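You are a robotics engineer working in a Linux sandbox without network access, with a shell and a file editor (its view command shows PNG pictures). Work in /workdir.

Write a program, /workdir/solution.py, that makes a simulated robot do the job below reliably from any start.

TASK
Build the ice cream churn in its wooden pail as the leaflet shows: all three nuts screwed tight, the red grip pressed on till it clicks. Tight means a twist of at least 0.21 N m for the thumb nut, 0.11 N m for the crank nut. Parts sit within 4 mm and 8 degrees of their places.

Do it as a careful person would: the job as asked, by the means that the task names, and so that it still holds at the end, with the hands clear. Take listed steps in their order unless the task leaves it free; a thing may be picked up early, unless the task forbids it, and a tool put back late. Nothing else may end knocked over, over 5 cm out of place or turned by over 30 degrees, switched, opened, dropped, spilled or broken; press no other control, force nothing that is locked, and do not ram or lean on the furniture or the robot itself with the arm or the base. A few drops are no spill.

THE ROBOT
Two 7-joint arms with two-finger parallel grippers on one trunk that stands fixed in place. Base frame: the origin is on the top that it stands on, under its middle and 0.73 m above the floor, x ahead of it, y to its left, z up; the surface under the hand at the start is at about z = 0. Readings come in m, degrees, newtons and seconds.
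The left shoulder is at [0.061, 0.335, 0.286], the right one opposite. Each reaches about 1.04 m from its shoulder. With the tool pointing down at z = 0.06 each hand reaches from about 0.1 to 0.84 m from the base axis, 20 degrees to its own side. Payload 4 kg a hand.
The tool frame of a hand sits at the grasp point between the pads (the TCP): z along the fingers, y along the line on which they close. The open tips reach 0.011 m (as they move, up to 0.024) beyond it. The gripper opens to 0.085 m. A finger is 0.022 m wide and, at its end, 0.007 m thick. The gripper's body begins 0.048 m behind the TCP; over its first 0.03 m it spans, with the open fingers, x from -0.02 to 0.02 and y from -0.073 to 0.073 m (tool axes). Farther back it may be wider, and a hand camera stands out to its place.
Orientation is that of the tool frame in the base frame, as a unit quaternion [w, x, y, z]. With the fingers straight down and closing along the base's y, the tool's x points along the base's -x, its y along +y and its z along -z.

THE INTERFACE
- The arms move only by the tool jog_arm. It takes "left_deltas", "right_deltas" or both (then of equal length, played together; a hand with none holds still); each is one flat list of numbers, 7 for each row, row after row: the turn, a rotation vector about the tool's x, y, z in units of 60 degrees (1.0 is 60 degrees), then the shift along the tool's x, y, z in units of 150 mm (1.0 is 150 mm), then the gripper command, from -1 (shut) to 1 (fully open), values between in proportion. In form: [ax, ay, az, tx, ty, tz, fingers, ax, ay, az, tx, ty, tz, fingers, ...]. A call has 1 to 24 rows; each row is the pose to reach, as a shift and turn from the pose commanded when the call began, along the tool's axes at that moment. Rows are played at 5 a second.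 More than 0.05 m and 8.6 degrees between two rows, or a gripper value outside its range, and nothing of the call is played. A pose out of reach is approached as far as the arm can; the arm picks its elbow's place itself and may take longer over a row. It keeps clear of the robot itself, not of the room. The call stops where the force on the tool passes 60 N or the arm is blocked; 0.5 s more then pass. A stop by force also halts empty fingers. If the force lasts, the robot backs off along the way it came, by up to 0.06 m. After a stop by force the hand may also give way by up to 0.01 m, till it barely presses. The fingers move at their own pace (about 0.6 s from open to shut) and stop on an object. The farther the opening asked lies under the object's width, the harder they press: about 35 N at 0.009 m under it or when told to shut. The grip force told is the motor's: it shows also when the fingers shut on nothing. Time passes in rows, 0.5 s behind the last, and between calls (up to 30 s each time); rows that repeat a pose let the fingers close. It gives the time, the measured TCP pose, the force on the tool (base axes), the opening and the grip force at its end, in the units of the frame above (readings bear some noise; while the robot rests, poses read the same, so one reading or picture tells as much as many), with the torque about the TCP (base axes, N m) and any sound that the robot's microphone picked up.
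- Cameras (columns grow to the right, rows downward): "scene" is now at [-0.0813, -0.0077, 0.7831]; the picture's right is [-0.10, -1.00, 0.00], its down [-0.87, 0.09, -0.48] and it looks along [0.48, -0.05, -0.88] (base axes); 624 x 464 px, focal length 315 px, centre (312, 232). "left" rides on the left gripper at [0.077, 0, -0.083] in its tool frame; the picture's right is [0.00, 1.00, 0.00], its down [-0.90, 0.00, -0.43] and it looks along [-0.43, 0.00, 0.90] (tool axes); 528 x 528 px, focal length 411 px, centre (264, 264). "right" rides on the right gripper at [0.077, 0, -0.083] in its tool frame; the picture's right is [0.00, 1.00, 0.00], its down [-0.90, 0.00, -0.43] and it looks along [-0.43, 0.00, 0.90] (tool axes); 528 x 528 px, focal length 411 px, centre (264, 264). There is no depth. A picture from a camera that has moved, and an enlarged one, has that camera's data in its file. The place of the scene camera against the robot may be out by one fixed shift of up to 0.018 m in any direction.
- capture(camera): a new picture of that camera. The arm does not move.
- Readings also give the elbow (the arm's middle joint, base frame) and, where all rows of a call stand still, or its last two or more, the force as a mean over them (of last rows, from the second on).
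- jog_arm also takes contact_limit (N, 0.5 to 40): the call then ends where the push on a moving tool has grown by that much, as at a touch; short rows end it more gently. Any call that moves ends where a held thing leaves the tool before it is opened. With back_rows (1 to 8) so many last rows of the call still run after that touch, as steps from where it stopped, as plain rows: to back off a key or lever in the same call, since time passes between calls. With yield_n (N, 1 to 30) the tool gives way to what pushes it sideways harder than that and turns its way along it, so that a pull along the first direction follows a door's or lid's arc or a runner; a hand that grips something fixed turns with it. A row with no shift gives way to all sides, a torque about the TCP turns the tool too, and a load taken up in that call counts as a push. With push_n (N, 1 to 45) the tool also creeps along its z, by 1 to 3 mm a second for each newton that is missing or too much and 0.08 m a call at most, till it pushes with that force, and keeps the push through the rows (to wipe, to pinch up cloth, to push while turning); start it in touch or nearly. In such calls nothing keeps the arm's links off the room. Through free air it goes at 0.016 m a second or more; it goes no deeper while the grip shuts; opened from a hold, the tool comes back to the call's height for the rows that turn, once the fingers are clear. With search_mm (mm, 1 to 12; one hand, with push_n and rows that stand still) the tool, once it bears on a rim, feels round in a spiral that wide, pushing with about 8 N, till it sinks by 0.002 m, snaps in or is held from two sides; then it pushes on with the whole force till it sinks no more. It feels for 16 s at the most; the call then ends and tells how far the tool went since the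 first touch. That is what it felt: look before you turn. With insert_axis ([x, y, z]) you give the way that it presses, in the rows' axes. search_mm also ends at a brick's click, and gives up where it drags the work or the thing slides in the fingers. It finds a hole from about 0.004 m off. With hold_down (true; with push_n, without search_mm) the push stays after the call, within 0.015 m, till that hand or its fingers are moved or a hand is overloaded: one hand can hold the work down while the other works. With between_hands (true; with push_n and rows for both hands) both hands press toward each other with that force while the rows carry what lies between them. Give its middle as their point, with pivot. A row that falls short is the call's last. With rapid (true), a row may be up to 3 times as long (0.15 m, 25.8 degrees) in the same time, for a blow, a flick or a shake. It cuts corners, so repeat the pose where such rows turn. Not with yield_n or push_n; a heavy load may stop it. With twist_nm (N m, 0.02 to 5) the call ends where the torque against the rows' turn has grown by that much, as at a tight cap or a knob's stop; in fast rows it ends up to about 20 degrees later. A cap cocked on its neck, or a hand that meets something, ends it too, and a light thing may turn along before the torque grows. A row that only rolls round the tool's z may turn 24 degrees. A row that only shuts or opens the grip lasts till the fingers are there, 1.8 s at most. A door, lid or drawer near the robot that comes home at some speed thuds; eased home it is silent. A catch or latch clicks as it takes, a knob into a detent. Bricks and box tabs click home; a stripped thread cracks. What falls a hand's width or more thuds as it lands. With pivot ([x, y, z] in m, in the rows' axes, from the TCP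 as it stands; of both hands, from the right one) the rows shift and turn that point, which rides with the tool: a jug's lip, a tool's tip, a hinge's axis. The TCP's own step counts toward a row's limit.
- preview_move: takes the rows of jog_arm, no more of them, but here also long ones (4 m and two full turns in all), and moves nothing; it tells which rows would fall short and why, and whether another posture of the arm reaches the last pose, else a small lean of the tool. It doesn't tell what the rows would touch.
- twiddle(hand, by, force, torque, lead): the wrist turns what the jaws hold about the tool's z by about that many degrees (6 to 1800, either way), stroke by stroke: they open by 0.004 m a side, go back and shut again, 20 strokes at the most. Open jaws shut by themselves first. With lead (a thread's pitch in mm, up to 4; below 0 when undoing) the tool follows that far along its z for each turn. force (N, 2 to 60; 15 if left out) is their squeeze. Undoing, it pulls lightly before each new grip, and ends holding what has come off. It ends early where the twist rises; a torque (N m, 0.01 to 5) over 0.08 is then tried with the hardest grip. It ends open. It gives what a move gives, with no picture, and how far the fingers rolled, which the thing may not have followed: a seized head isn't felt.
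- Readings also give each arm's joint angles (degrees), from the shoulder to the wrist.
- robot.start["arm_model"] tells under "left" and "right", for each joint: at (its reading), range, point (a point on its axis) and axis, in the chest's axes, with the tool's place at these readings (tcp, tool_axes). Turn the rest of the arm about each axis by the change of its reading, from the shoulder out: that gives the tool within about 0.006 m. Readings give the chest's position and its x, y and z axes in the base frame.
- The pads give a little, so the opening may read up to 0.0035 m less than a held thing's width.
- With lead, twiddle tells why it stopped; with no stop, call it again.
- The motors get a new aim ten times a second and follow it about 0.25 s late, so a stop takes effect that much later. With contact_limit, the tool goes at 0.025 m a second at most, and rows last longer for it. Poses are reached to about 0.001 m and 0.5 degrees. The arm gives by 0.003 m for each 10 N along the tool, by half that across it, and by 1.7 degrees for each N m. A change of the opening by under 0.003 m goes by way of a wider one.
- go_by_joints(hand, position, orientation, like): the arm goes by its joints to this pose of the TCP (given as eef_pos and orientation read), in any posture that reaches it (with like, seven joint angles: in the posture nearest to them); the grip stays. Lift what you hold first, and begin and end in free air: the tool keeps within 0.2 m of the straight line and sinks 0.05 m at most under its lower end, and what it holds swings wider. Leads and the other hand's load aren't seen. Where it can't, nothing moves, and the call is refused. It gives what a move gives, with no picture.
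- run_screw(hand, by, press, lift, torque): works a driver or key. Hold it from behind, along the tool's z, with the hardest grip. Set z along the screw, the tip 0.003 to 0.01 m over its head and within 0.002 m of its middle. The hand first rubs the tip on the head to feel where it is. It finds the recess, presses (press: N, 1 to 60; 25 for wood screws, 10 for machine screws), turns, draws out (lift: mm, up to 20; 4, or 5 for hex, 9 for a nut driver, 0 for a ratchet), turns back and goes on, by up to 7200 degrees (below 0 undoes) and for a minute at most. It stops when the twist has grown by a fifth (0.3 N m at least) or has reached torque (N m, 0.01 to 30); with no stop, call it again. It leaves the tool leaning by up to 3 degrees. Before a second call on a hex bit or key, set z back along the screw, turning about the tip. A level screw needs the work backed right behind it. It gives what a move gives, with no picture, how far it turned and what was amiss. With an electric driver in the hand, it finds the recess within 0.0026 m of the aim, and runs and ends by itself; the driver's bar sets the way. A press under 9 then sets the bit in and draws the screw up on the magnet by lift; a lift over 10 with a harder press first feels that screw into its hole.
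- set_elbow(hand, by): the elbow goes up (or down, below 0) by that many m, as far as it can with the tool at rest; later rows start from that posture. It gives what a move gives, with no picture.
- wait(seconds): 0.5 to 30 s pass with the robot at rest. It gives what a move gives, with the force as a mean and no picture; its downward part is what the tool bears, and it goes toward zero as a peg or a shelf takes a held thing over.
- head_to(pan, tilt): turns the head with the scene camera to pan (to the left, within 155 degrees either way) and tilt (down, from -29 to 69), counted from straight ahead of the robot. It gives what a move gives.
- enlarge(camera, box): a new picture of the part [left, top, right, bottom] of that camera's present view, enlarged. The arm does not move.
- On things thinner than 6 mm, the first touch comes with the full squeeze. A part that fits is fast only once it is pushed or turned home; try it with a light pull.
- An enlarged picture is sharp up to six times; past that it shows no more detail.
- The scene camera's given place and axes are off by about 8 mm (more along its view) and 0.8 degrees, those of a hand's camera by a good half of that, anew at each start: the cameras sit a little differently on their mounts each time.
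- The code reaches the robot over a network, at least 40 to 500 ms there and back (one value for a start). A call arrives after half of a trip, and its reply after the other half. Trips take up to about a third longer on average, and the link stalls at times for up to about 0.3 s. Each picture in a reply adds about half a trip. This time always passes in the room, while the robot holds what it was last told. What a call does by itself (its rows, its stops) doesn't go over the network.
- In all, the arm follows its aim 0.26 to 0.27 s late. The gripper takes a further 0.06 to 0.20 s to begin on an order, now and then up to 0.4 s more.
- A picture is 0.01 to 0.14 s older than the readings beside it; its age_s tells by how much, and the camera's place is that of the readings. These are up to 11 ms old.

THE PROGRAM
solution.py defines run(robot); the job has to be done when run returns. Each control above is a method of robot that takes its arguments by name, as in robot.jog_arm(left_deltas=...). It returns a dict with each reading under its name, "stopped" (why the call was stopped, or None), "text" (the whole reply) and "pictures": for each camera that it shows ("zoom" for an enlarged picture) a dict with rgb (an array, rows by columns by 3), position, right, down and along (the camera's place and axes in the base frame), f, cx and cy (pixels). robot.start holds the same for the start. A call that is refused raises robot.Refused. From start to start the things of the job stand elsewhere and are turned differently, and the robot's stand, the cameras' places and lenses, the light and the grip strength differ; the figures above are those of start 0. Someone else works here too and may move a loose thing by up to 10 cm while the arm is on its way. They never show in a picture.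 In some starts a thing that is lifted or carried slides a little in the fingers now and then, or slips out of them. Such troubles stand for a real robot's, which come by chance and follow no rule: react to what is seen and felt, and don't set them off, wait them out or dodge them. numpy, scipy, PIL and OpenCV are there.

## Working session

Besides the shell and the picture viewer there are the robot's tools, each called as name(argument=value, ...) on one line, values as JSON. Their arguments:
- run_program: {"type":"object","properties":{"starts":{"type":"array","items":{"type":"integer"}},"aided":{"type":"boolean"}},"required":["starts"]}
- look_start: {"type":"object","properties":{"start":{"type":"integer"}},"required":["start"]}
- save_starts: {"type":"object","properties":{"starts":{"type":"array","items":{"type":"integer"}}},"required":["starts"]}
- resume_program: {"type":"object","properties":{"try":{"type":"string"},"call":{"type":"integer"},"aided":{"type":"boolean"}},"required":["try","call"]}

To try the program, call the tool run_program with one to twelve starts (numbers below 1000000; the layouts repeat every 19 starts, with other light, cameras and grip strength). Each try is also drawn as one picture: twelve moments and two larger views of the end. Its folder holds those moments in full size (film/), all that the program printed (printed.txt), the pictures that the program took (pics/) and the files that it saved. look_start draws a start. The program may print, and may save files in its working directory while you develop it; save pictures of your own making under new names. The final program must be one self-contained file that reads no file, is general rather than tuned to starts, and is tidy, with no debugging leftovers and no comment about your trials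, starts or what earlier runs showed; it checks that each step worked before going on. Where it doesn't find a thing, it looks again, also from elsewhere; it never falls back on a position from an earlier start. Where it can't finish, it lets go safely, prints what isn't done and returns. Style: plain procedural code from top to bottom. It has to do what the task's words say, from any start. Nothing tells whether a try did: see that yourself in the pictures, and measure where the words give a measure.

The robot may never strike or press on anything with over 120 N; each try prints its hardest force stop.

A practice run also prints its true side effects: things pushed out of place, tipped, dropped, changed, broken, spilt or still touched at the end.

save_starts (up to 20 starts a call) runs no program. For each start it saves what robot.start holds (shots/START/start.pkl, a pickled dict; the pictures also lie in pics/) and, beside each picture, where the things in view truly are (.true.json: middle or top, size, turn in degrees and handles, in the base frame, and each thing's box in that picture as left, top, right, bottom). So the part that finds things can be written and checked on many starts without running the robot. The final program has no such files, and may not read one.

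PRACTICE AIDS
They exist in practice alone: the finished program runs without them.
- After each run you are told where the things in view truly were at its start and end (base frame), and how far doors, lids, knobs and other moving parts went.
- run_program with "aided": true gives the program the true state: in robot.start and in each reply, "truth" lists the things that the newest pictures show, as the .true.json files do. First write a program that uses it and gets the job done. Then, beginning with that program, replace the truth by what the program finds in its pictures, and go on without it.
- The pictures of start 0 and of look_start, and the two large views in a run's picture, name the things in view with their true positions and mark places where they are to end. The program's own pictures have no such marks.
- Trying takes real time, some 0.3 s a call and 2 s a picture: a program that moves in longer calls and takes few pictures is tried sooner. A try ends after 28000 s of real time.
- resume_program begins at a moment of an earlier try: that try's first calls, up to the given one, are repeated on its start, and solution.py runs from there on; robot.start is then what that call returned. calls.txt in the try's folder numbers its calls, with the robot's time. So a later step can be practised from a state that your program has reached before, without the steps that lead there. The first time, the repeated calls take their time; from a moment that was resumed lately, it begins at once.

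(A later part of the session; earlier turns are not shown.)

```bash
cd /workdir && cat src/f_move.py src/i_plan.py
```

```text
# ---------------------------------------------------------------- keeping clear of things


def skin_of(solids, spacing=0.004):
    """Points along all edges of the solids, with further rings up the round ones."""
    whole = [dict(s, show="tbsh" if s.get("bore") else "tbs") for s in solids if s["z1"] > s["z0"]]
    rings = [dict(s, z1=z, show="t") for s in whole if s["kind"] == "drum" for z in np.arange(s["z0"], s["z1"], 0.012)[1:]]
    return edges_of(whole + rings, np.array([9.0, 0, 0]), spacing)[0]


def new_thing(kind, T, state="loose", solids=None):
    skin = skin_of(solids, 0.1) if solids else skin_of(SHAPES[kind])
    solids = solids or SHAPES[kind]
    middle = (skin.min(0) + skin.max(0)) / 2
    return dict(kind=kind, T=T, state=state, on=None, solids=solids, skin=skin, middle=middle,
                size=norm(skin - middle).max())


def set_pose(thing, T):
    """Gives the thing a new pose, and takes along all that sits on it."""
    for rider in world["things"]:
        if rider["on"] is thing:
            set_pose(rider, T @ inverse(thing["T"]) @ rider["T"])
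    thing["T"] = T


def things(kind=None, state=None):
    return [t for t in world["things"] if kind in (None, t["kind"]) and state in (None, t["state"])]


def middle_of(thing):
    return apply(thing["T"], thing["middle"])


def standing(*but):
    """All things that stand in a known place, but for those named."""
    return [t for t in world["things"] if t["state"] not in ("held", "lost") and not any(t is b for b in but)]


def hand_shape(gap):
    key = round(gap, 3)
    if key not in rig.setdefault("shapes", {}):
        solids = hand_solids(key)
        rig["shapes"][key] = solids, np.vstack([skin_of(solids[:4], 0.005), skin_of(solids[4:], 0.014)])
    return rig["shapes"][key]


def room_of(solids, skin, T, others, limit):
    """How far a shape at T stays from the other things, up to limit."""
    points = apply(T, skin)
    low, high = points.min(0) - limit, points.max(0) + limit
    room, near = limit, [np.zeros((0, 3))]
    for thing in others:
        middle = middle_of(thing)
        if norm(np.clip(middle, low, high) - middle) < thing["size"]:
            close = points[norm(points - middle) < thing["size"] + limit]
            if len(close):
                room = min(room, distance_to(thing["solids"], apply(inverse(thing["T"]), close)).min())
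                near.append(apply(thing["T"], thing["skin"]))
    near = np.vstack(near)
    near = near[((near > low) & (near < high)).all(1)]
    return min(room, distance_to(solids, apply(inverse(T), near)).min()) if len(near) else room


def hand_room(T, gap, others, limit=0.02):
    solids, skin = hand_shape(gap)
    return min(room_of(solids, skin, T, others, limit), apply(T, skin)[:, 2].min() + 0.004)


def balls_of(hand, q):
    """Balls (x, y, z, radius) that cover the arm with its hand."""
    grip = apply(forward(hand, q)[0], [(0, 0, -0.02), (0.02, 0, -0.09), (0.02, 0, -0.16)])
    return np.vstack([arm_balls(hand, q), np.c_[grip, (0.06, 0.085, 0.075)]])


def between(a, b):
    return (norm(a[:, None, :3] - b[:, :3]) - a[:, 3:] - b[:, 3]).min()


def arm_room(hand, q, gap):
    """How far the arm and its hand stay from the robot's fixed parts and each other, and the arm from all things."""
    balls, T = arm_balls(hand, q), forward(hand, q)[0]
    skin = apply(T, hand_shape(gap)[1][::3])
    skin = np.c_[skin, np.zeros(len(skin))]
    whole = np.vstack([balls, skin])
    rooms = [between(whole, POLE), between(skin, balls[:7]), distance_to(column_of(hand), skin).min(),
             (distance_to(TRUNK + column_of(other(hand)), whole) - whole[:, 3]).min(), balls[2:, 2].min() - 0.06]
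    rooms += [(distance_to(t["solids"], apply(inverse(t["T"]), balls[2:, :3])) - balls[2:, 3]).min()
              for t in standing() if t["size"] > 0.06]
    return min(rooms)


def posture_for(hand, poses, gap):
    """The easiest swivel of the elbow with which the arm takes all these poses, and its cost; or None."""
    for swivel in (0, -25, 25, -50, 50):
        qs = [joints_for(hand, T, swivel) for T in poses]
        if any(q is None for q in qs):
            return None
        slack = min(joint_room(hand, q) for q in qs)
        if slack > 4 and np.ptp(qs, axis=0)[:6].max() < 90 and np.ptp(qs, axis=0)[6] < 200:
            room = min(arm_room(hand, q, gap) for q in qs)
            if room > 0.012:
                return swivel, abs(swivel) / 20 + max(0, 20 - slack) / 6 + max(0, 0.05 - room) * 60
    return None


# ---------------------------------------------------------------- going from place to place

FOLDED = (0.19, 0.44)


def sweep_is_clear(hand, a, b):
    """Whether arm, hand and load stay clear while the joints run evenly from a to b."""
    held, others = rig["held"][hand], standing()
    gap = max(gap_of(hand), rig["gap"][hand])
    steps = np.linspace(a, b, 2 + int(np.abs(b - a)[:6].max() / 3 + abs(b - a)[6] / 20))
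    least, far_arm = None, balls_of(other(hand), reading(other(hand), "joint angles"))
    for q in steps:
        T = forward(hand, q)[0]
        rooms = [arm_room(hand, q, gap) + 0.008, hand_room(T, gap, others), between(balls_of(hand, q), far_arm) + 0.008]
        if held:
            at = T @ held["in_hand"]
            load = apply(at, held["skin"][::3])
            rooms += [room_of(held["solids"], held["skin"], at, others, 0.02), load[:, 2].min(),
                      distance_to(TRUNK + column_of("left") + column_of("right"), load).min()]
        least = np.minimum(rooms, 0.017) - 0.002 if least is None else least
        if (np.array(rooms) < least).any():
            return False
    return True


def folded_pose(hand, direction, radius=FOLDED[0], height=FOLDED[1], roll=0.0):
    x, y, _ = rig["arm"][hand]["shoulder"]
    T = pose((x, y, height), direction) @ pose((radius, 0, 0))
    return T @ pose(yaw=180 + roll) @ POINTING_DOWN


def route_to(hand, T, swivel):
    """Joint angles to pass through on a clear way to T: direct, over the top, or drawn in."""
    here, goal = reading(hand, "joint angles"), joints_for(hand, T, swivel)
    if goal is None:
        return None
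    start, shoulder = tool(hand), rig["arm"][hand]["shoulder"]
    routes = [[]]
    for more in (0.0, 0.06, 0.14):
        top = max(start[2, 3], T[2, 3]) + more
        a, b = joints_for(hand, raised(start, top - start[2, 3])), joints_for(hand, raised(T, top - T[2, 3]), swivel)
        routes += [[a], [b], [a, b]]
    for radius in (0.3, FOLDED[0]):
        a, b = (joints_for(hand, folded_pose(hand, bearing(P[:3, 3] - shoulder), radius)) for P in (start, T))
        a[6], b[6] = here[6], goal[6]
        routes += [[(a + b) / 2], [a, b]]
    for route in routes:
        if all(q is not None and joint_room(hand, q) > 1 for q in route):
            stops = [here] + route + [goal]
            if all(sweep_is_clear(hand, a, b) for a, b in zip(stops, stops[1:])):
                return stops
    return None


def go_by_joints(hand, T, q):
    x, y, z, w = Rotation.from_matrix(T[:3, :3]).as_quat()
    rig["aim"][hand] = T
    try:
        return call("go_by_joints", hand=hand, position=T[:3, 3].tolist(), orientation=[w, x, y, z], like=q.tolist())
    except rig["robot"].Refused as refusal:
        raise Trouble(f"the {hand} arm cannot go there: {refusal}")


def travel(hand, T, swivel=0):
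    """Takes the hand through free air to T and leaves the arm in its usual posture."""
    stops = route_to(hand, T, swivel)
    if stops is None:
        raise Trouble(f"no clear way for the {hand} hand")
    for a, b in zip(stops, stops[1:]):
        legs = np.linspace(a, b, 2 + int(np.abs(b - a)[:6].max() / 75))
        for a, b in zip(legs, legs[1:]):
            way = [forward(hand, q)[0] for q in np.linspace(a, b, 400)]
            marks = [tool(hand)]
            for P in way[5:-1]:
                if apart(P, marks[-1]) > 0.04 or turn_between(P, marks[-1]) > 7.3:
                    marks.append(P)
            if abs(a[2] - b[2]) < 30:
                reply = jog(hand, marks[1:] + way[-1:])
            if np.abs(reading(hand, "joint angles") - b).max() > 20: say("leg", hand, a.round(), b.round(), reading(hand, "joint angles").round())  #DBG
            if np.abs(reading(hand, "joint angles") - b).max() > 20 or apart(tool(hand), way[-1]) > 0.004:
                reply = go_by_joints(hand, way[-1], b)
            if reply["stopped"]:
                raise Trouble(f"the {hand} arm was stopped on its way: {reply['stopped']}")


# ---------------------------------------------------------------- choosing how to move a part

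# Where the fingertips hold a part (x, y, z), its width there (all mm), the yaw of the hand, and a cost.
HOLDS = {
    "pack": [(0, 0, 73, 22, 0, 0), (0, 0, 73, 45.5, 90, 1.5)],
    "can": [(0, 47.4, 94, 3.8, 0, 0)],
    "dasher": [(0, 0, 135, 13.7, 0, 0)],
    "slat": [(2.5, 0, 78, 5, 0, 0)],
    "lid": [(0, 0, 19.5, 29.4, 0, 0)],
    "bridge": [(0, 0, 2.5, 38, 0, 0), (36, 0, 2.5, 38, 0, 0.7), (70, 0, 2.5, 38, 0, 2)],
    "thumb nut": [(0, 0, 5, 29.6, 0, 0)],
    "bush": [(0, 0, 13.7, 30, 0, 0), (0, 0, 9, 30, 0, 1)],
    "crank": [(0, 0, 3, 25.8, 0, 0), (32, 0, 2, 17.5, 0, 1.5), (0, 0, 10.5, 27.8, 90, 3)],
    "crank nut": [(0, 0, 5, 28, 0, 0)],
    "grip": [(0, 0, 21, 24.3, 0, 0)],
}
# For each kind: the part that it goes on, its seats there, the height of its foot when seated, the height at which
# it can first touch, and how far over the seat it may be let go.
SEATS = {
    "pack": ("pail", [pose(yaw=a) @ pose((0.0648, 0, 0), 90) for a in range(30, 360, 60)], 0.012, 0.107, 0.02),
    "can": ("pail", [pose()], 0.012, 0.107, 0.004),
    "dasher": ("can", [pose()], 0.016, 0.12, 0.0),
    "slat": ("dasher", [pose((0.0317, 0, 0)), pose((-0.0317, 0, 0))], 0.02, 0.12, 0.01),
    "lid": ("dasher", [pose()], 0.112, 0.202, 0.006),
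    "bridge": ("pail", [pose()], 0.15, 0.202, 0.003),
    "thumb nut": ("pail", [pose((0.101, 0, 0)), pose((-0.101, 0, 0))], 0.1723, 0.179, 0.0),
    "bush": ("dasher", [pose()], 0.1525, 0.202, 0.009),
    "crank": ("dasher", [pose()], 0.1715, 0.202, 0.002),
    "crank nut": ("dasher", [pose()], 0.1935, 0.202, 0.0),
    "grip": ("crank", [pose((0.062, 0, 0))], 0.1805, 0.218, 0.0),
}


def key_of(T):
    return (np.round(T[:3], 4) + 0.0).tobytes()


def turns_of(kind):
    """The yaws by which a part can be turned and still be held, or seated, in the same way."""
    return range(0, 360, 15 if kind == "dasher" else SYMMETRY.get(kind, 15))


@functools.cache
def grasps_of(kind):
    """Poses of the tool in the part's frame, each with the width between the pads and a cost."""
    grasps, part = {}, [new_thing(kind, np.eye(4))]
    for (x, y, tip, width, yaw, cost), flip, pitch in itertools.product(HOLDS[kind], (0, 180), range(-60, 76, 15)):
        tips = np.array([x, y, max(tip, 1.5 + 11 * abs(np.sin(np.radians(pitch))))]) / 1e3
        G = pose(tips, yaw + flip, pitch) @ POINTING_DOWN @ pose((0, 0, -reach_of_tips(width / 1e3)))
        if room_of(*hand_shape(width / 1e3 + 0.014), G, part, 0.01) > 0.001:
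            for spin in turns_of(kind):
                grasps[key_of(pose(yaw=spin) @ G)] = pose(yaw=spin) @ G, width / 1e3, cost + abs(pitch) / 12
    return list(grasps.values())


def top_of(thing):
    return apply(thing["T"], thing["skin"])[:, 2].max()


def height_to_clear(thing, T, within):
    """How far the thing at T must rise to be well over all that stands near it."""
    skin, tallest = apply(T, thing["skin"]), 0.0
    low, high = skin.min(0) - within, skin.max(0) + within
    for neighbour in standing(thing):
        points = apply(neighbour["T"], neighbour["skin"])
        near = ((points > low) & (points < high))[:, :2].all(1)
        if near.any() and neighbour["kind"] in SHAPES:
            tallest = max(tallest, points[near, 2].max())
    return tallest + 0.02 - skin[:, 2].min()


def reach_cost(hand, T):
    q = joints_for(hand, T)
    return np.inf if q is None or joint_room(hand, q * [0, 0, 0, 1, 0, 0, 0]) < 4 else abs(q[6]) / 150


def station(hand, T, gap, others, top, least, drop=0.0):
    """How the hand can come straight down from top over T, to T or at most drop over it; None if it cannot."""
    stop = next((h for h in np.arange(0, drop + 1e-6, 0.001) if hand_room(raised(T, h), gap, others, 0.004) >= least), None)
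    if stop is None:
        return None
    height, tightest = stop + 0.004, 0.012
    while height < top:
        room = hand_room(raised(T, height), gap, others)
        if room < least:
            return None
        height, tightest = height + max(room, 0.005), min(tightest, room)
    posture = posture_for(hand, [raised(T, h) for h in np.linspace(stop, top, 4)], gap)
    return posture and dict(gap=gap, top=top, stop=stop, swivel=posture[0],
                            cost=posture[1] + (0.012 - tightest) * 200 + stop * 60)


def pick_station(hand, thing, T, width):
    others, top = standing(thing), max(0.08, height_to_clear(thing, thing["T"], 0.06))
    for more in (0.024, 0.014):
        found = station(hand, T, min(width + more, FULL_GAP), others, top, 0.003)
        if found:
            seen = unhidden(eye_of(hand, raised(T, top)), apply(thing["T"], thing["skin"][::5]), blockers_but(thing))
            return dict(found, cost=found["cost"] + (0.024 - more) * 100 + 6 * (1 - seen.mean()) ** 2)
    return None


def plan_move(parts, goals, drop):
    """The easiest way to take one of the parts to one of the goals, which come with costs; or None."""
    reach, stations, options = {}, {}, []

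    def quick(hand, T):
        key = hand, key_of(T)
        if key not in reach:
            reach[key] = reach_cost(hand, T)
        return reach[key]

    for hand in HANDS:
        bias = 0 if hand == "right" else 2 if hand in rig["calibrated"] else 5
        for G, width, cost in grasps_of(parts[0]["kind"]):
            ends = [(more + quick(hand, goal @ G if drop < 0.01 else raised(goal @ G, 0.01)), goal) for goal, more in goals]
            for part in parts:
                begin = bias + cost + quick(hand, part["T"] @ G)
                options += [(begin + end, hand, part, G, width, goal) for end, goal in ends if begin + end < np.inf]
    best = None
    for bound, hand, part, G, width, goal in sorted(options, key=lambda option: option[0]):
        if best and bound >= best["cost"] - 0.3:
            break
        start, end = (hand, "pick", key_of(part["T"] @ G)), (hand, "place", key_of(goal @ G))
        if start not in stations and stations.get(end, True):
            stations[start] = pick_station(hand, part, part["T"] @ G, width)
        if end not in stations and stations.get(start):
            stations[end] = station(hand, goal @ G, width + (0.005 if width < 0.01 else 0.008), standing(part),
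                                    max(0.05, height_to_clear(part, goal, 0.15)), 0.001, drop)
        if stations.get(start) and stations.get(end):
            cost = bound + stations[start]["cost"] + stations[end]["cost"]
            if not best or cost < best["cost"]:
                best = dict(cost=cost, hand=hand, part=part, grasp=G, width=width, goal=goal,
                            pick=stations[start], place=stations[end])
    return best


def base_of(kind):
    return things(SEATS[kind][0], "placed")[0]


def free_seats(kind):
    """The seats of this kind that are still empty, the one nearest to the right arm's foot first."""
    base = base_of(kind)["T"]
    seats = [pose((*base[:2, 3], SEATS[kind][2]), yaw_of(base)) @ seat for seat in SEATS[kind][1]]
    seats = [S for S in seats if all(norm(S[:2, 3] - t["T"][:2, 3]) > 0.025 for t in things(kind, "placed"))]
    return sorted(seats, key=lambda S: norm(S[:2, 3] - rig["arm"]["right"]["shoulder"][:2]))


def plan_seating(kind, parts):
    seat = free_seats(kind)[0]
    goals = [(seat @ pose(yaw=turn), 0) for turn in ((0, 180) if kind == "crank" else turns_of(kind))]
    if kind == "dasher":
        outward = bearing(seat[:3, 3] - rig["arm"]["right"]["shoulder"])
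        goals = [(goal, abs(wrap(yaw_of(goal) - outward + 90, 180)) / 15) for goal, _ in goals]
    return plan_move(parts, goals, SEATS[kind][4])
```

```bash
cd /workdir && cat src/g_search.py
```

```text
# ---------------------------------------------------------------- finding things in pictures
# Colours are (hue, its tolerance, least and most saturation, least and most brightness) against the table's grey.

CELL = 0.0015
WOOD, GREEN, BRASS = (29, 8, 0.25, 1, 0.85, 9), (137, 11, 0.15, 1, 0.25, 9), (58, 22, 0.12, 1, 0.55, 9)
COLOURS = {
    "pail": (29, 8, 0.25, 1, 0.3, 9), "holder": WOOD, "rack": WOOD, "bridge": GREEN, "crank": GREEN, "thumb nut": BRASS, "bush": BRASS,
    "slat": (21, 7, 0.45, 1, 0.3, 9), "pack": (215, 14, 0.25, 1, 0.25, 9), "mould": (93, 14, 0.3, 1, 0.2, 9),
    "grip": (0, 12, 0.3, 1, 0.25, 9), "crank nut": (0, 180, 0, 0.3, 0, 0.68), "can": (0, 180, 0, 0.16, 0.25, 9),
    "lid": (0, 180, 0, 0.16, 1, 9), "dasher": (0, 180, 0, 0.16, 0.8, 9), "table": (0, 180, 0, 0.1, 0.35, 9)}
SYMMETRY = {"pail": 180, "pack": 180, "dasher": 180, "holder": 180, "slat": 180, "bridge": 180, "rack": 180, "crank": 360}
PARTS = {"pail": 1, "pack": 6, "can": 1, "dasher": 1, "slat": 2, "lid": 1, "bridge": 1, "thumb nut": 2, "bush": 1,
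         "crank": 1, "crank nut": 1, "grip": 1}
HOLDER_SLOTS = (pose((0, -0.02, 0.008)), pose((0, 0.02, 0.008)))
COUNTS = dict(PARTS, holder=1, rack=1, mould=6)


def learn_grey(views, places):
    """Takes the usual colour at these places on the table as the camera's grey."""
    seen = [sample(view["rgb"], project(view, places[unhidden(view, places, ())])[0]) for view in views]
    rig["grey"][views[0]["camera"]] = np.median(np.vstack(seen), axis=0)


def colour_mask(view, kind):
    if "hsv" not in view["cache"]:
        balanced = cv2.GaussianBlur(view["rgb"].astype(np.float32), (0, 0), 0.6) / rig["grey"][view["camera"]]
        view["cache"]["hsv"] = cv2.cvtColor(balanced.astype(np.float32), cv2.COLOR_RGB2HSV)
    h, s, v = cv2.split(view["cache"]["hsv"])
    hue, tolerance, s0, s1, v0, v1 = COLOURS[kind]
    mask = (np.abs(wrap(h - hue)) <= tolerance) & (s >= s0) & (s <= s1) & (v >= v0) & (v <= v1)
    if COLOURS[kind] is BRASS:
        mask |= (view["rgb"][..., :2] > 240).all(-1) & (v > 1.15)
    return mask.astype(np.float32)


def open_mask(view, others=()):
    """1 where the picture shows the room; 0 at its border, on the fingers and on these things."""
    mask = np.pad(np.ones(np.array(view["rgb"].shape[:2]) - 8, np.float32), 4)
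    for solids, T, margin in [(*finger, 12) for finger in view["fingers"]] + [(t["solids"], t["T"], 2) for t in others]:
        for solid in solids:
            pixels, depth = project(view, apply(T, corners_of(solid)))
            if (depth > 0.01).any():
                outline = cv2.convexHull(np.clip(pixels[depth > 0.01], -2e4, 2e4).astype(np.int32))
                cv2.polylines(cv2.fillConvexPoly(mask, outline, 0), [outline], True, 0, margin)
    return mask


def laid_flat(views, area, height, layer_of):
    """The mean over the views of a layer made from each, as if all they show lay at this height."""
    low, high = area
    size = tuple(np.ceil((high - low) / CELL).astype(int))
    total, count = 0.0, np.full(size[::-1] + (1,), 1e-3, np.float32)
    for view in views:
        K = np.array([[view["f"], 0, view["centre"][0]], [0, view["f"], view["centre"][1]], [0, 0, 1]])
        H = K @ inverse(view["pose"])[:3] @ [[CELL, 0, low[0]], [0, CELL, low[1]], [0, 0, height], [0, 0, 1]]

        def flat(image):
            return cv2.warpPerspective(image, H, size, flags=cv2.WARP_INVERSE_MAP | cv2.INTER_LINEAR)

        weight = flat(view["open"])[..., None]
        total = total + weight * layer_of(view, flat, (view["pose"][2, 3] - height) / view["f"])
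        count += weight
    return total / count


def edge_layer(view, flat, pixel_size):
    """The direction of the edges as a doubled angle, near length 1 where they are clear."""
    image = flat(smooth(view, 0.6 * CELL / pixel_size)[0])
    gx, gy = cv2.Sobel(image, -1, 1, 0, scale=1 / 8), cv2.Sobel(image, -1, 0, 1, scale=1 / 8)
    xx, yy, xy = (cv2.transform(product, np.ones((1, 3))) for product in (gx * gx, gy * gy, gx * gy))
    return np.dstack([yy - xx, -2 * xy]) / (xx + yy + 0.025 ** 2)[..., None]


@functools.cache
def inner_points(kind):
    """Points well inside the shape."""
    skin = skin_of(SHAPES[kind], 0.02)
    points = np.random.default_rng(0).uniform(skin.min(0), skin.max(0), (20000, 3))
    return points[distance_to(SHAPES[kind], points) < -0.0012][:300]


def candidates(kind, rest, views, area, cache, count):
    """The poses at which the colour and the edges seen from above fit the kind best."""
    solids, low = SHAPES[kind], area[0]
    inner = apply(rest, inner_points(kind))
    level = np.median(inner[:, 2])
    inner = inner[np.argsort(np.abs(inner[:, 2] - level))[:40], :2]
    colour = laid_flat(views, area, level, lambda view, flat, _: flat(colour_mask(view, kind))[..., None])[..., 0]
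    eye = apply(inverse(rest), 9 * UP)
    points, tangents = edges_of(solids, eye, 0.002)
    keep = ~hidden_by(solids, points + 0.0005 * eye / 9, eye, 0.0002)
    points, tangents = apply(rest, points), tangents @ rest[:3, :3].T
    keep &= np.abs(tangents[:, 2]) < 0.5
    points, tangents = (a[keep][::1 + keep.sum() // 90] for a in (points, tangents))
    heights = np.round(points[:, 2] / 0.004) * 0.004
    yaws = np.arange(0, SYMMETRY.get(kind, 1), np.clip(np.degrees(0.004 / norm(points[:, :2]).max()), 2.5, 10))
    turns = [about("z", yaw)[:2, :2] for yaw in yaws]
    ring = np.vstack([inner @ R.T for R in turns] + [-inner]) / CELL
    kernel = np.histogram2d(ring[:, 1], ring[:, 0], 181, [[-90.5, 90.5]] * 2)[0].astype(np.float32)
    likely = cv2.filter2D(colour, -1, kernel / kernel.sum(), borderType=cv2.BORDER_CONSTANT)[::2, ::2]
    cells = np.argwhere(likely > max(0.45 * likely.max(), 0.03))[:, ::-1] * 2
    if not len(cells):
        return []

    def gather(layer, offsets):
        at = np.clip(cells[:, None] + np.round(offsets / CELL).astype(int), 0, np.array(colour.shape[::-1]) - 1)
        return layer[at[..., 1], at[..., 0]]

    scores = np.zeros((len(yaws), len(cells)))
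    for height in np.unique(heights):
        if height not in cache:
            cache[height] = cv2.GaussianBlur(laid_flat(views, area, height, edge_layer), (0, 0), 0.8)
        for k, R in enumerate(turns):
            along = tangents[heights == height, :2] @ R.T
            doubled = np.c_[along[:, 0] ** 2 - along[:, 1] ** 2, 2 * along[:, 0] * along[:, 1]]
            scores[k] += np.einsum("cpk,pk->c", gather(cache[height], points[heights == height, :2] @ R.T), doubled)
    scores = scores / len(points) * [gather(colour, inner @ R.T).mean(1) for R in turns]
    best, found = scores.max(0), []
    while len(found) < count and best.max() > 0.03:
        k = best.argmax()
        found.append((best[k], pose((*(low + cells[k] * CELL), 0), yaws[scores[:, k].argmax()]) @ rest))
        best[norm(cells - cells[k]) * CELL < 0.02] = 0
    return found


def colour_share(kind, points, views, blockers):
    """The share of the points that have the kind's colour, and in how many views a point is seen."""
    shares = []
    for view in views:
        seen = points[unhidden(view, points, blockers)]
        shares += list(sample(colour_mask(view, kind), project(view, seen)[0])) if len(seen) else []
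    return (float(np.mean(shares)) if shares else 0.0), len(shares) / len(points)


def best_turn(kind, solids, views, T, blockers):
    """T turned about its own z to where the pictures have the colour and the edges of these solids of the kind."""
    yaws, scores = np.arange(0, SYMMETRY[kind], 3), []
    inner = inner_points(kind)[distance_to(solids, inner_points(kind)) < 0]
    for yaw in yaws:
        turned, hits = T @ pose(yaw=yaw), [np.zeros(20)]
        for view in views:
            points, tangents = visible_edges(view, solids, turned, blockers, 0.005)
            if len(points):
                miss, scale, weight = edge_misses(view, turned, points, tangents, 0.004)[0].T
                hits.append(weight * np.exp(-(miss / scale) ** 2 / 2))
        scores.append(np.concatenate(hits).mean() * (0.1 + colour_share(kind, apply(turned, inner), views, blockers)[0]))
    TEST['turns'] = np.c_[yaws, scores]  #DBG
    return T @ pose(yaw=yaws[np.argmax(scores)])


def overlaps(kind, T, others):
    body = apply(T, inner_points(kind))
    return any((distance_to(t["solids"], apply(inverse(t["T"]), body)) < 0).mean() > 0.15 for t in others)


def free_on_table(kind, T):
    """The ways in which a thing at T can be off while it stays on the table, in its own axes."""
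    upright = np.abs(T[2, :3]) > 0.7
    return (*np.where(upright, 0, 0.02), *np.where(upright & [True, True, kind in SYMMETRY], 0.5, 0))


def find(kinds, views, centre, radius):
    """Adds to the known things those of these kinds that the views show on the work table near the centre."""
    area, cache, proposals = np.array([centre[:2] - radius, centre[:2] + radius]), {}, []
    blockers = blockers_but()
    for view in views:
        view["open"] = open_mask(view, [t for t in standing() if t["kind"] != "wall"])
    for kind in kinds:
        if len(things(kind)) == COUNTS[kind]:
            continue
        for _, T in candidates(kind, np.eye(4), views, area, cache, COUNTS[kind] + 2):
            if overlaps(kind, T, standing()):
                continue
            if kind == "pail":
                T = fit(views, PAIL[:3], T, (0.02, 0.02, 0, 0, 0, 0), (0.005, 0.003), blockers, 0.005)[0]
                T = best_turn(kind, PAIL[3:], views, T, blockers + [(PAIL[:1], T)])
            T, support = fit(views, SHAPES[kind], T, free_on_table(kind, T), (0.005, 0.003, 0.002), blockers, 0.003)
            colour, seen = colour_share(kind, apply(T, inner_points(kind)[:80]), views, blockers)
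            if kind == "holder":
                slats = np.vstack([apply(T @ slot, inner_points("slat")[:40]) for slot in HOLDER_SLOTS])
                colour = colour_share("slat", slats, views, blockers + [(SHAPES[kind], T)])[0]
            around = lattice(T[:3, 3], 0.05 + norm(inner_points(kind)[:, :2]).max(), 0.02, 0)
            table = colour_share("table", around, views, blockers + [(SHAPES[kind], T)])[0]
            TEST.setdefault('props', []).append((kind, T, _, support, colour, seen, table))  #DBG
            neighbour = kind in ("rack", "mould")
            if support > (0.62 if neighbour else 0.77) and seen > (0.3 if neighbour else 0.9) and colour > (0.4 if neighbour else 0.5) and table > 0.5:
                proposals.append((support, kind, T))
    for _, kind, T in sorted(proposals, key=lambda p: -p[0]):
        if len(things(kind)) < COUNTS[kind] and not overlaps(kind, T, standing()):
            world["things"].append(new_thing(kind, T, "loose" if kind in PARTS else "fixed"))


def find_all(views, centre, radius):
    small = ("crank", "thumb nut", "bush", "crank nut", "grip")
    for kinds in (("pail", "can", "lid", "bridge"), ("pack", "dasher", "holder", "rack", "mould"), small):
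        find(kinds, views, centre, radius)
    for holder in things("holder") if not things("slat") else ():
        world["things"] += [dict(new_thing("slat", holder["T"] @ slot), on=holder) for slot in HOLDER_SLOTS]
```

```bash
cd /workdir && cat src/h_survey.py src/y_debug.py dev/t20.py
```

```text
# ---------------------------------------------------------------- looking over the table


def lattice(centre, radius, step, height=0.015):
    line = np.arange(-radius, radius + step, step)
    offsets = np.array([(x, y, 0) for x in line for y in line if np.hypot(x, y) <= radius])
    return offsets + (centre[0], centre[1], height)


def blockers_but(*but):
    """What may hide a thing: the other things and the robot's fixed parts."""
    robot = TRUNK + column_of("left") + column_of("right")
    return [(t["solids"], t["T"]) for t in standing(*but)] + [(robot, np.eye(4))]


def in_sight(view, cells, blockers=()):
    return unhidden(view, cells, blockers) & (norm(cells - view["pose"][:3, 3]) < 0.72)


def go_and_look(hand, cells, need, centre, radius, height=0.33, roll=None):
    """Takes a picture that shows many of the needed cells, from a pose over the centre with the wrist at this roll."""
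    dice, here, options = rig["dice"], reading(hand, "joint angles"), []
    for _ in range(400 if roll is None else 1500):
        place = pose((*centre[:2], height + 0.07 * dice.random()), 360 * dice.random()) @ pose((radius * dice.random() ** 0.5, 0, 0))
        T = pose(place[:3, 3], 360 * dice.random(), dice.uniform(-10, 35)) @ POINTING_DOWN
        q = joints_for(hand, T)
        if q is not None and joint_room(hand, q) > 12 and (roll is None or abs(q[6] - roll) < 20):
            options.append((T, q, 1 / (1 + np.abs(q - here).max() / 400)))
    options.sort(key=lambda o: -o[2] * need @ in_sight(eye_of(hand, o[0]), cells))
    far_arm = balls_of(other(hand), reading(other(hand), "joint angles"))
    options = [(T, q, ease) for T, q, ease in options[:80]
               if min(arm_room(hand, q, FULL_GAP), between(balls_of(hand, q), far_arm)) > 0.04][:12]
    options.sort(key=lambda o: -o[2] * need @ in_sight(eye_of(hand, o[0]), cells, blockers_but()))
    for T, _, _ in options:
        if hand_room(T, FULL_GAP, standing(), 0.04) >= 0.04 and route_to(hand, T, 0):
            travel(hand, T)
            return take(hand)
    raise Trouble(f"the {hand} hand has no place to look from")


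def cover(hand, centre, radius, reach, count, views=(), rolls=None):
    """New pictures of the table round the centre, most of all where the given views show little of it."""
    cells, new = lattice(centre, radius, radius / 12), []
    blockers = blockers_but()
    free = np.min([distance_to(solids, apply(inverse(T), cells)) for solids, T in blockers], axis=0) > 0.005
    cells = cells[free & (cells[:, 0] > -0.08)]
    times = sum((in_sight(view, cells, blockers) for view in views), np.zeros(len(cells)))
    for roll in rolls or [None] * count:
        new.append(go_and_look(hand, cells, 0.35 ** times, centre, reach, roll=roll))
        times += in_sight(new[-1], cells, blockers)
    return new


def round_of_rolls(hand, *rolls):
    """The rolls, beginning on the side where the wrist is now."""
    return rolls if reading(hand, "joint angles")[6] < 0 else rolls[::-1]


def matched_rays(views):
    """Pairs of views with the rays, in each camera's own axes, to spots that both show."""
    sift, pairs = cv2.SIFT_create(2500, contrastThreshold=0.02), []
    for view in views:
        if "spots" not in view["cache"]:
            grey = cv2.normalize(cv2.cvtColor(view["rgb"], cv2.COLOR_RGB2GRAY), None, 0, 255, cv2.NORM_MINMAX)
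            spots, marks = sift.detectAndCompute(grey, open_mask(view).astype(np.uint8))
            pixels = np.array([spot.pt for spot in spots]).reshape(-1, 2) - 0.25
            view["cache"]["spots"] = rays_of(dict(view, pose=np.eye(4)), pixels), marks
    for a, b in itertools.combinations([view for view in views if len(view["cache"]["spots"][0]) > 10], 2):
        (rays_a, marks_a), (rays_b, marks_b) = a["cache"]["spots"], b["cache"]["spots"]
        good = [(m.queryIdx, m.trainIdx) for m, n in cv2.BFMatcher().knnMatch(marks_a, marks_b, 2)
                if m.distance < 0.75 * n.distance]
        if len(good) >= 5:
            pairs.append((a, b, rays_a[np.array(good)[:, 0]], rays_b[np.array(good)[:, 1]]))
    return pairs


def set_mount(hand, mount, views):
    rig["mount"][hand] = mount
    for view in views:
        view["pose"] = view["given"] @ rig["mount"][view["camera"]]


def calibrate_on_spots(hand, views):
    """Finds how the hand's camera sits on its mount, so that rays to the same spot meet. Returns the spots."""
    pairs = matched_rays(views)

    def meet(x):
        out = []
        for a, b, rays_a, rays_b in pairs:
            A, B = (view["given"] @ twist(x) if view["camera"] == hand else view["pose"] for view in (a, b))
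            u, v, step = rays_a @ A[:3, :3].T, rays_b @ B[:3, :3].T, B[:3, 3] - A[:3, 3]
            across = np.cross(u, v)
            depth = (np.cross(step, v) * across).sum(1) / norm(across) ** 2
            out.append(np.c_[across @ step / norm(across), norm(across), depth, A[:3, 3] + u * depth[:, None]])
        return np.vstack(out)

    x, usual = np.zeros(6), np.array([0.005] * 3 + [0.008] * 3)
    for bound in (0.025, 0.005, 0.002, 0.001):
        miss, angle, depth, _, _, z = meet(x).T if pairs else np.zeros((6, 0))
        keep = (np.abs(miss) < bound) & (angle > 0.1) & (depth > 0.1) & (z > -0.05) & (z < 0.3)
        if keep.sum() < 20:
            return np.zeros((0, 3))
        x = least_squares(lambda y: np.r_[meet(y)[keep, 0] / bound * 4, y / usual], x, loss="cauchy", x_scale=usual).x
    set_mount(hand, twist(x), views)
    say("mount", hand, (x[:3] * 1e3).round(2), np.degrees(x[3:]).round(3), keep.sum(), np.median(abs(miss[keep])).round(5))  #DBG
    return meet(x)[keep, 3:]


def calibrate_on_things(hand, views):
    """Settles the camera's mount together with the places of the things, on their edges in all the views."""
    marks = [t for t in standing() if t["kind"] in PARTS and t["kind"] not in ("pack", "slat")]
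    spread = np.array([0.003] * 3 + [0.005] * 3 + [0.003, 0.003, 0.02] * len(marks))
    seen = [(k, view, *visible_edges(view, t["solids"], t["T"], blockers_but(t), 0.003))
            for k, t in enumerate(marks) for view in views]
    seen, moved = [entry for entry in seen if len(entry[2]) >= 10], np.zeros(len(spread))
    for reach in (0.004, 0.003, 0.002, 0.002, 0.001, 0.001, 0.001) if seen else ():
        slopes, misses = [], []
        for k, view, points, tangents in seen:
            T = marks[k]["T"]
            miss, across = edge_misses(view, T, points, tangents, reach)
            rows = np.zeros((len(points), len(spread)))
            rows[:, :6] = -slopes_in(view["pose"], apply(T, points), across)
            rows[:, 6 + 3 * k:9 + 3 * k] = slopes_in(pose(T[:3, 3]), apply(T, points), across)[:, [0, 1, 5]]
            slopes.append(rows)
            misses.append(miss)
        change, support = robust_step(np.vstack(slopes), np.vstack(misses), spread, moved)
        moved += change
        set_mount(hand, rig["mount"][hand] @ twist(change[:6]), views)
        for thing, (dx, dy, turn) in zip(marks, change[6:].reshape(-1, 3)):
            place = thing["T"][:3, 3]
            thing["T"] = pose(place + (dx, dy, 0), np.degrees(turn)) @ shifted(thing["T"], -place)
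    say("mount change", hand, (moved[:3] * 1e3).round(2), np.degrees(moved[3:6]).round(3), len(seen), round(support, 2))  #DBG


def find_leaflets(spots):
    """Leaflets are flat sheets of spots that lean back by 30 degrees; the wall is close behind them."""
    found, spots = [], spots[spots[:, 2] > 0.02]
    for thing in standing():
        spots = spots[distance_to(thing["solids"], apply(inverse(thing["T"]), spots)) > 0.012]
    spots = spots[np.unique(np.round(spots / 0.008), axis=0, return_index=True)[1]]
    while len(spots) > 25:
        best = np.zeros(len(spots), bool), 0
        for yaw in np.arange(-100, 100, 0.5):
            depth = spots @ about("z", yaw)[:, 0] - spots[:, 2] * np.tan(np.radians(30))
            counts, bounds = np.histogram(depth, np.arange(0, 2, 0.003))
            on = np.abs(depth - bounds[np.argmax(counts[1:] + counts[:-1]) + 1]) < 0.004
            best = max(best, (on, yaw), key=lambda b: b[0].sum())
        on, yaw = best
        local = spots @ about("z", yaw)
        along = np.sort(local[on, 1])
        along = max(np.split(along, np.flatnonzero(np.diff(along) > 0.04) + 1), key=len)
        if len(along) < 25 or np.ptp(along) < 0.06 or np.ptp(local[on, 2]) < 0.08:
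            break
        foot = np.median(local[on, 0] - local[on, 2] * np.tan(np.radians(30)))
        T = pose(yaw=yaw) @ pose((foot, (along[0] + along[-1]) / 2, 0))
        sheet = [box(5, 0, 10, 1000 * np.ptp(along) + 40, 0, 300)]
        found += [new_thing("leaflet", T @ pose(pitch=30), "fixed", sheet),
                  new_thing("wall", T, "fixed", [box(415, 0, 500, 3000 if not found else 400, -100, 1500)])]
        spots = spots[distance_to(sheet, apply(inverse(T @ pose(pitch=30)), spots)) > 0.02]
        say("leaflet", T[:2, 3], yaw, np.ptp(along).round(3), len(along))  #DBG
    return found


def make_way(hand, postures):
    """Folds the other arm away, unless it is well clear of this one in all these postures."""
    idle, busy = other(hand), np.vstack([balls_of(hand, q) for q in postures])
    now = between(balls_of(idle, reading(idle, "joint angles")), busy)
    if now > 0.13:
        return
    options, side = [], 1 if idle == "left" else -1
    for direction, radius in itertools.product(range(-60, 141, 20), (FOLDED[0], 0.32)):
        T = folded_pose(idle, side * direction, radius)
        q = joints_for(idle, T)
        room = min(between(balls_of(idle, q), busy), 0.16) - (abs(direction) / 90 + 8 * (radius - FOLDED[0])) * 0.012
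        if room > now and min(hand_room(T, FULL_GAP, standing(), 0.03), arm_room(idle, q, FULL_GAP)) >= 0.03:
            options.append((room, T))
    for _, T in sorted(options, key=lambda o: -o[0])[:6]:
        if route_to(idle, T, 0):
            return travel(idle, T)


def withdraw(hand):
    """Lifts the hand clear of the work and folds the arm up over its own foot."""
    rise(hand, 0.36 - tool(hand)[2, 3])
    travel(hand, folded_pose(hand, bearing(tool(hand)[:3, 3] - rig["arm"][hand]["shoulder"])))


def rise(hand, height):
    """Moves the hand straight up by that much, or as far as the arm goes."""
    T = aim_of(hand)
    for h in np.arange(height, 0.005, -0.02):
        q = joints_for(hand, raised(T, h))
        if q is not None and joint_room(hand, q) > 2:
            return jog(hand, [raised(T, h)])


def look_closely(hand, points):
    """Three pictures of the points, with the wrist rolled far each way."""
    return [go_and_look(hand, points, np.ones(len(points)), points.mean(0), 0.22, 0.26, roll)
            for roll in round_of_rolls(hand, -110, 0, 110)]


def survey():
    """Calibrates the right hand's camera and finds the parts and what stands near them."""
    hand = "right"
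    head = camera_pose(rig["robot"].start["pictures"]["scene"])
    centre = (head[:3, 3] - head[:3, 2] * head[2, 3] / head[2, 2] + tool(hand)[:3, 3]) / 2
    rise(hand, 0.36 - tool(hand)[2, 3])
    withdraw("left")
    views = cover(hand, centre, 0.36, 0.13, 5, rolls=round_of_rolls(hand, -130, -65, 0, 65, 130))
    learn_grey(views, lattice(centre, 0.3, 0.03))
    for radius in (0.45, 0.6, 0.8):
        calibrate_on_spots(hand, views)
        find(["pail"], views, centre, radius)
        if things("pail"):
            break
        views += cover(hand, centre, radius, 0.13, 4, views)
    else:
        raise Trouble("the pail was not found")
    pail = things("pail")[0]
    centre = pail["T"][:3, 3]
    views += look_closely(hand, apply(pail["T"], pail["skin"][::20]))
    views += cover(hand, centre, 0.52, 0.3, 6, views)
    learn_grey(views, lattice(centre, 0.4, 0.03))
    spots = calibrate_on_spots(hand, views)
    find_all(views, centre, 0.56)
    calibrate_on_things(hand, views)
    world["things"] += find_leaflets(spots)
    world["views"] = views
    rig["calibrated"] = {hand}
    for _ in range(4):
        if not missing_parts():
            return
        make_way(hand, [joints_for(hand, folded_pose(hand, 60, 0.55))])
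        views += cover(hand, centre, 0.6, 0.42, 3, views)
        find_all(views, centre, 0.64)
    if missing_parts():
        raise Trouble("not found: " + ", ".join(missing_parts()))


def missing_parts():
    return [kind for kind in PARTS if len(things(kind)) < PARTS[kind]]


import pickle, time  #DBG
TEST = {}  #DBG
np.set_printoptions(precision=4, suppress=True, linewidth=200)  #DBG
def say(*a):  #DBG
    with open('log.txt', 'a') as f: print(f"[{rig.get('n', 0)} {rig['now']['time']:.0f}s]", *a, file=f)  #DBG
def show(T): return f"{(T[:3,3]*1e3).round(1)} ypr {Rotation.from_matrix(T[:3,:3]).as_euler('ZYX',degrees=True).round(1)}"  #DBG
def trace(name, arguments, reply):  #DBG
    rig['n'] = rig.get('n', 0) + 1  #DBG
    extra = [l for l in reply['text'].split('\n') if not l.startswith(('left_', 'right_', 'chest', 'head pan', 'time:', 'taken', 'left joints', 'right joints', 'stops so far', 'truth')) and 'cx and cy' not in l]  #DBG
    if extra or reply['stopped']: say('   <', name, {k: v for k, v in arguments.items() if 'deltas' not in k and k not in ('like', 'orientation', 'position')}, ' | '.join(extra)[:400])  #DBG
    if 'truth' in reply: TEST['truth'] = reply['truth']  #DBG
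def keep_view(view):  #DBG
    view['n'] = rig['n']  #DBG
    with open(f"v{rig['n']:04d}.pkl", 'wb') as f: pickle.dump(dict(view, cache={}, rgb=cv2.imencode('.jpg', view['rgb'], [1, 97])[1] if TEST.get('jpg', 1) else view['rgb'], now={k: v for k, v in rig['now'].items() if k != 'pictures'}, truth=TEST.get('truth'), things=[(t['kind'], t['state'], t['T'], t['solids'] if t['kind'] not in SHAPES else None) for t in world['things']]), f)  #DBG
def keep_state(tag=''):  #DBG
    light = lambda v: dict(v, open=None, cache={}, rgb=cv2.imencode('.jpg', v['rgb'], [1, 97])[1])  #DBG
    with open(f"s{rig['n']:04d}.pkl", 'wb') as f: pickle.dump(({k: v for k, v in rig.items() if k not in ('robot', 'shapes', 'lens')}, dict(world, views=[light(v) for v in world['views']] if tag == 'survey' else [])), f)  #DBG
    say('STATE', tag)  #DBG
"offline planner check on states/N.pkl"
exec(open('/workdir/dev/lib.py').read())
def restore(s):
    start_of(s); r,w=pickle.load(open(f'/workdir/states/{s}.pkl','rb')); rig.update(r); world.update(w)
def brief(p):
    pitch=Rotation.from_matrix((p['grasp']@POINTING_DOWN)[:3,:3]).as_euler('ZYX',degrees=True)[1]
    return f"{p['part']['kind'][:7]}:{p['hand'][0].upper()}{pitch:.0f}/{p['cost']:.1f}"+(f"^{p['place']['stop']*1e3:.0f}" if p['place']['stop'] else '')+(f"s{p['pick']['swivel']},{p['place']['swivel']}" if p['pick']['swivel'] or p['place']['swivel'] else '')
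if __name__=='__main__':
  for s in map(int,sys.argv[1:]):
    restore(s); things('pail')[0]['state']='placed'; out=[]; t0=time.time()
    for kind in list(PARTS)[1:]:
        for _ in range(PARTS[kind]):
            p=plan_seating(kind,things(kind,'loose'))
            if p is None:
                out.append(f'**{kind} NONE**'); part=things(kind,'loose')[0]; goal=free_seats(kind)[0]
            else:
                out.append(brief(p)); part,goal=p['part'],p['goal']
                if p['hand']=='left': rig['calibrated'].add('left')
            part.update(T=goal,state='placed',on=base_of(kind))
    print(s,round(time.time()-t0),' '.join(out),flush=True)
```

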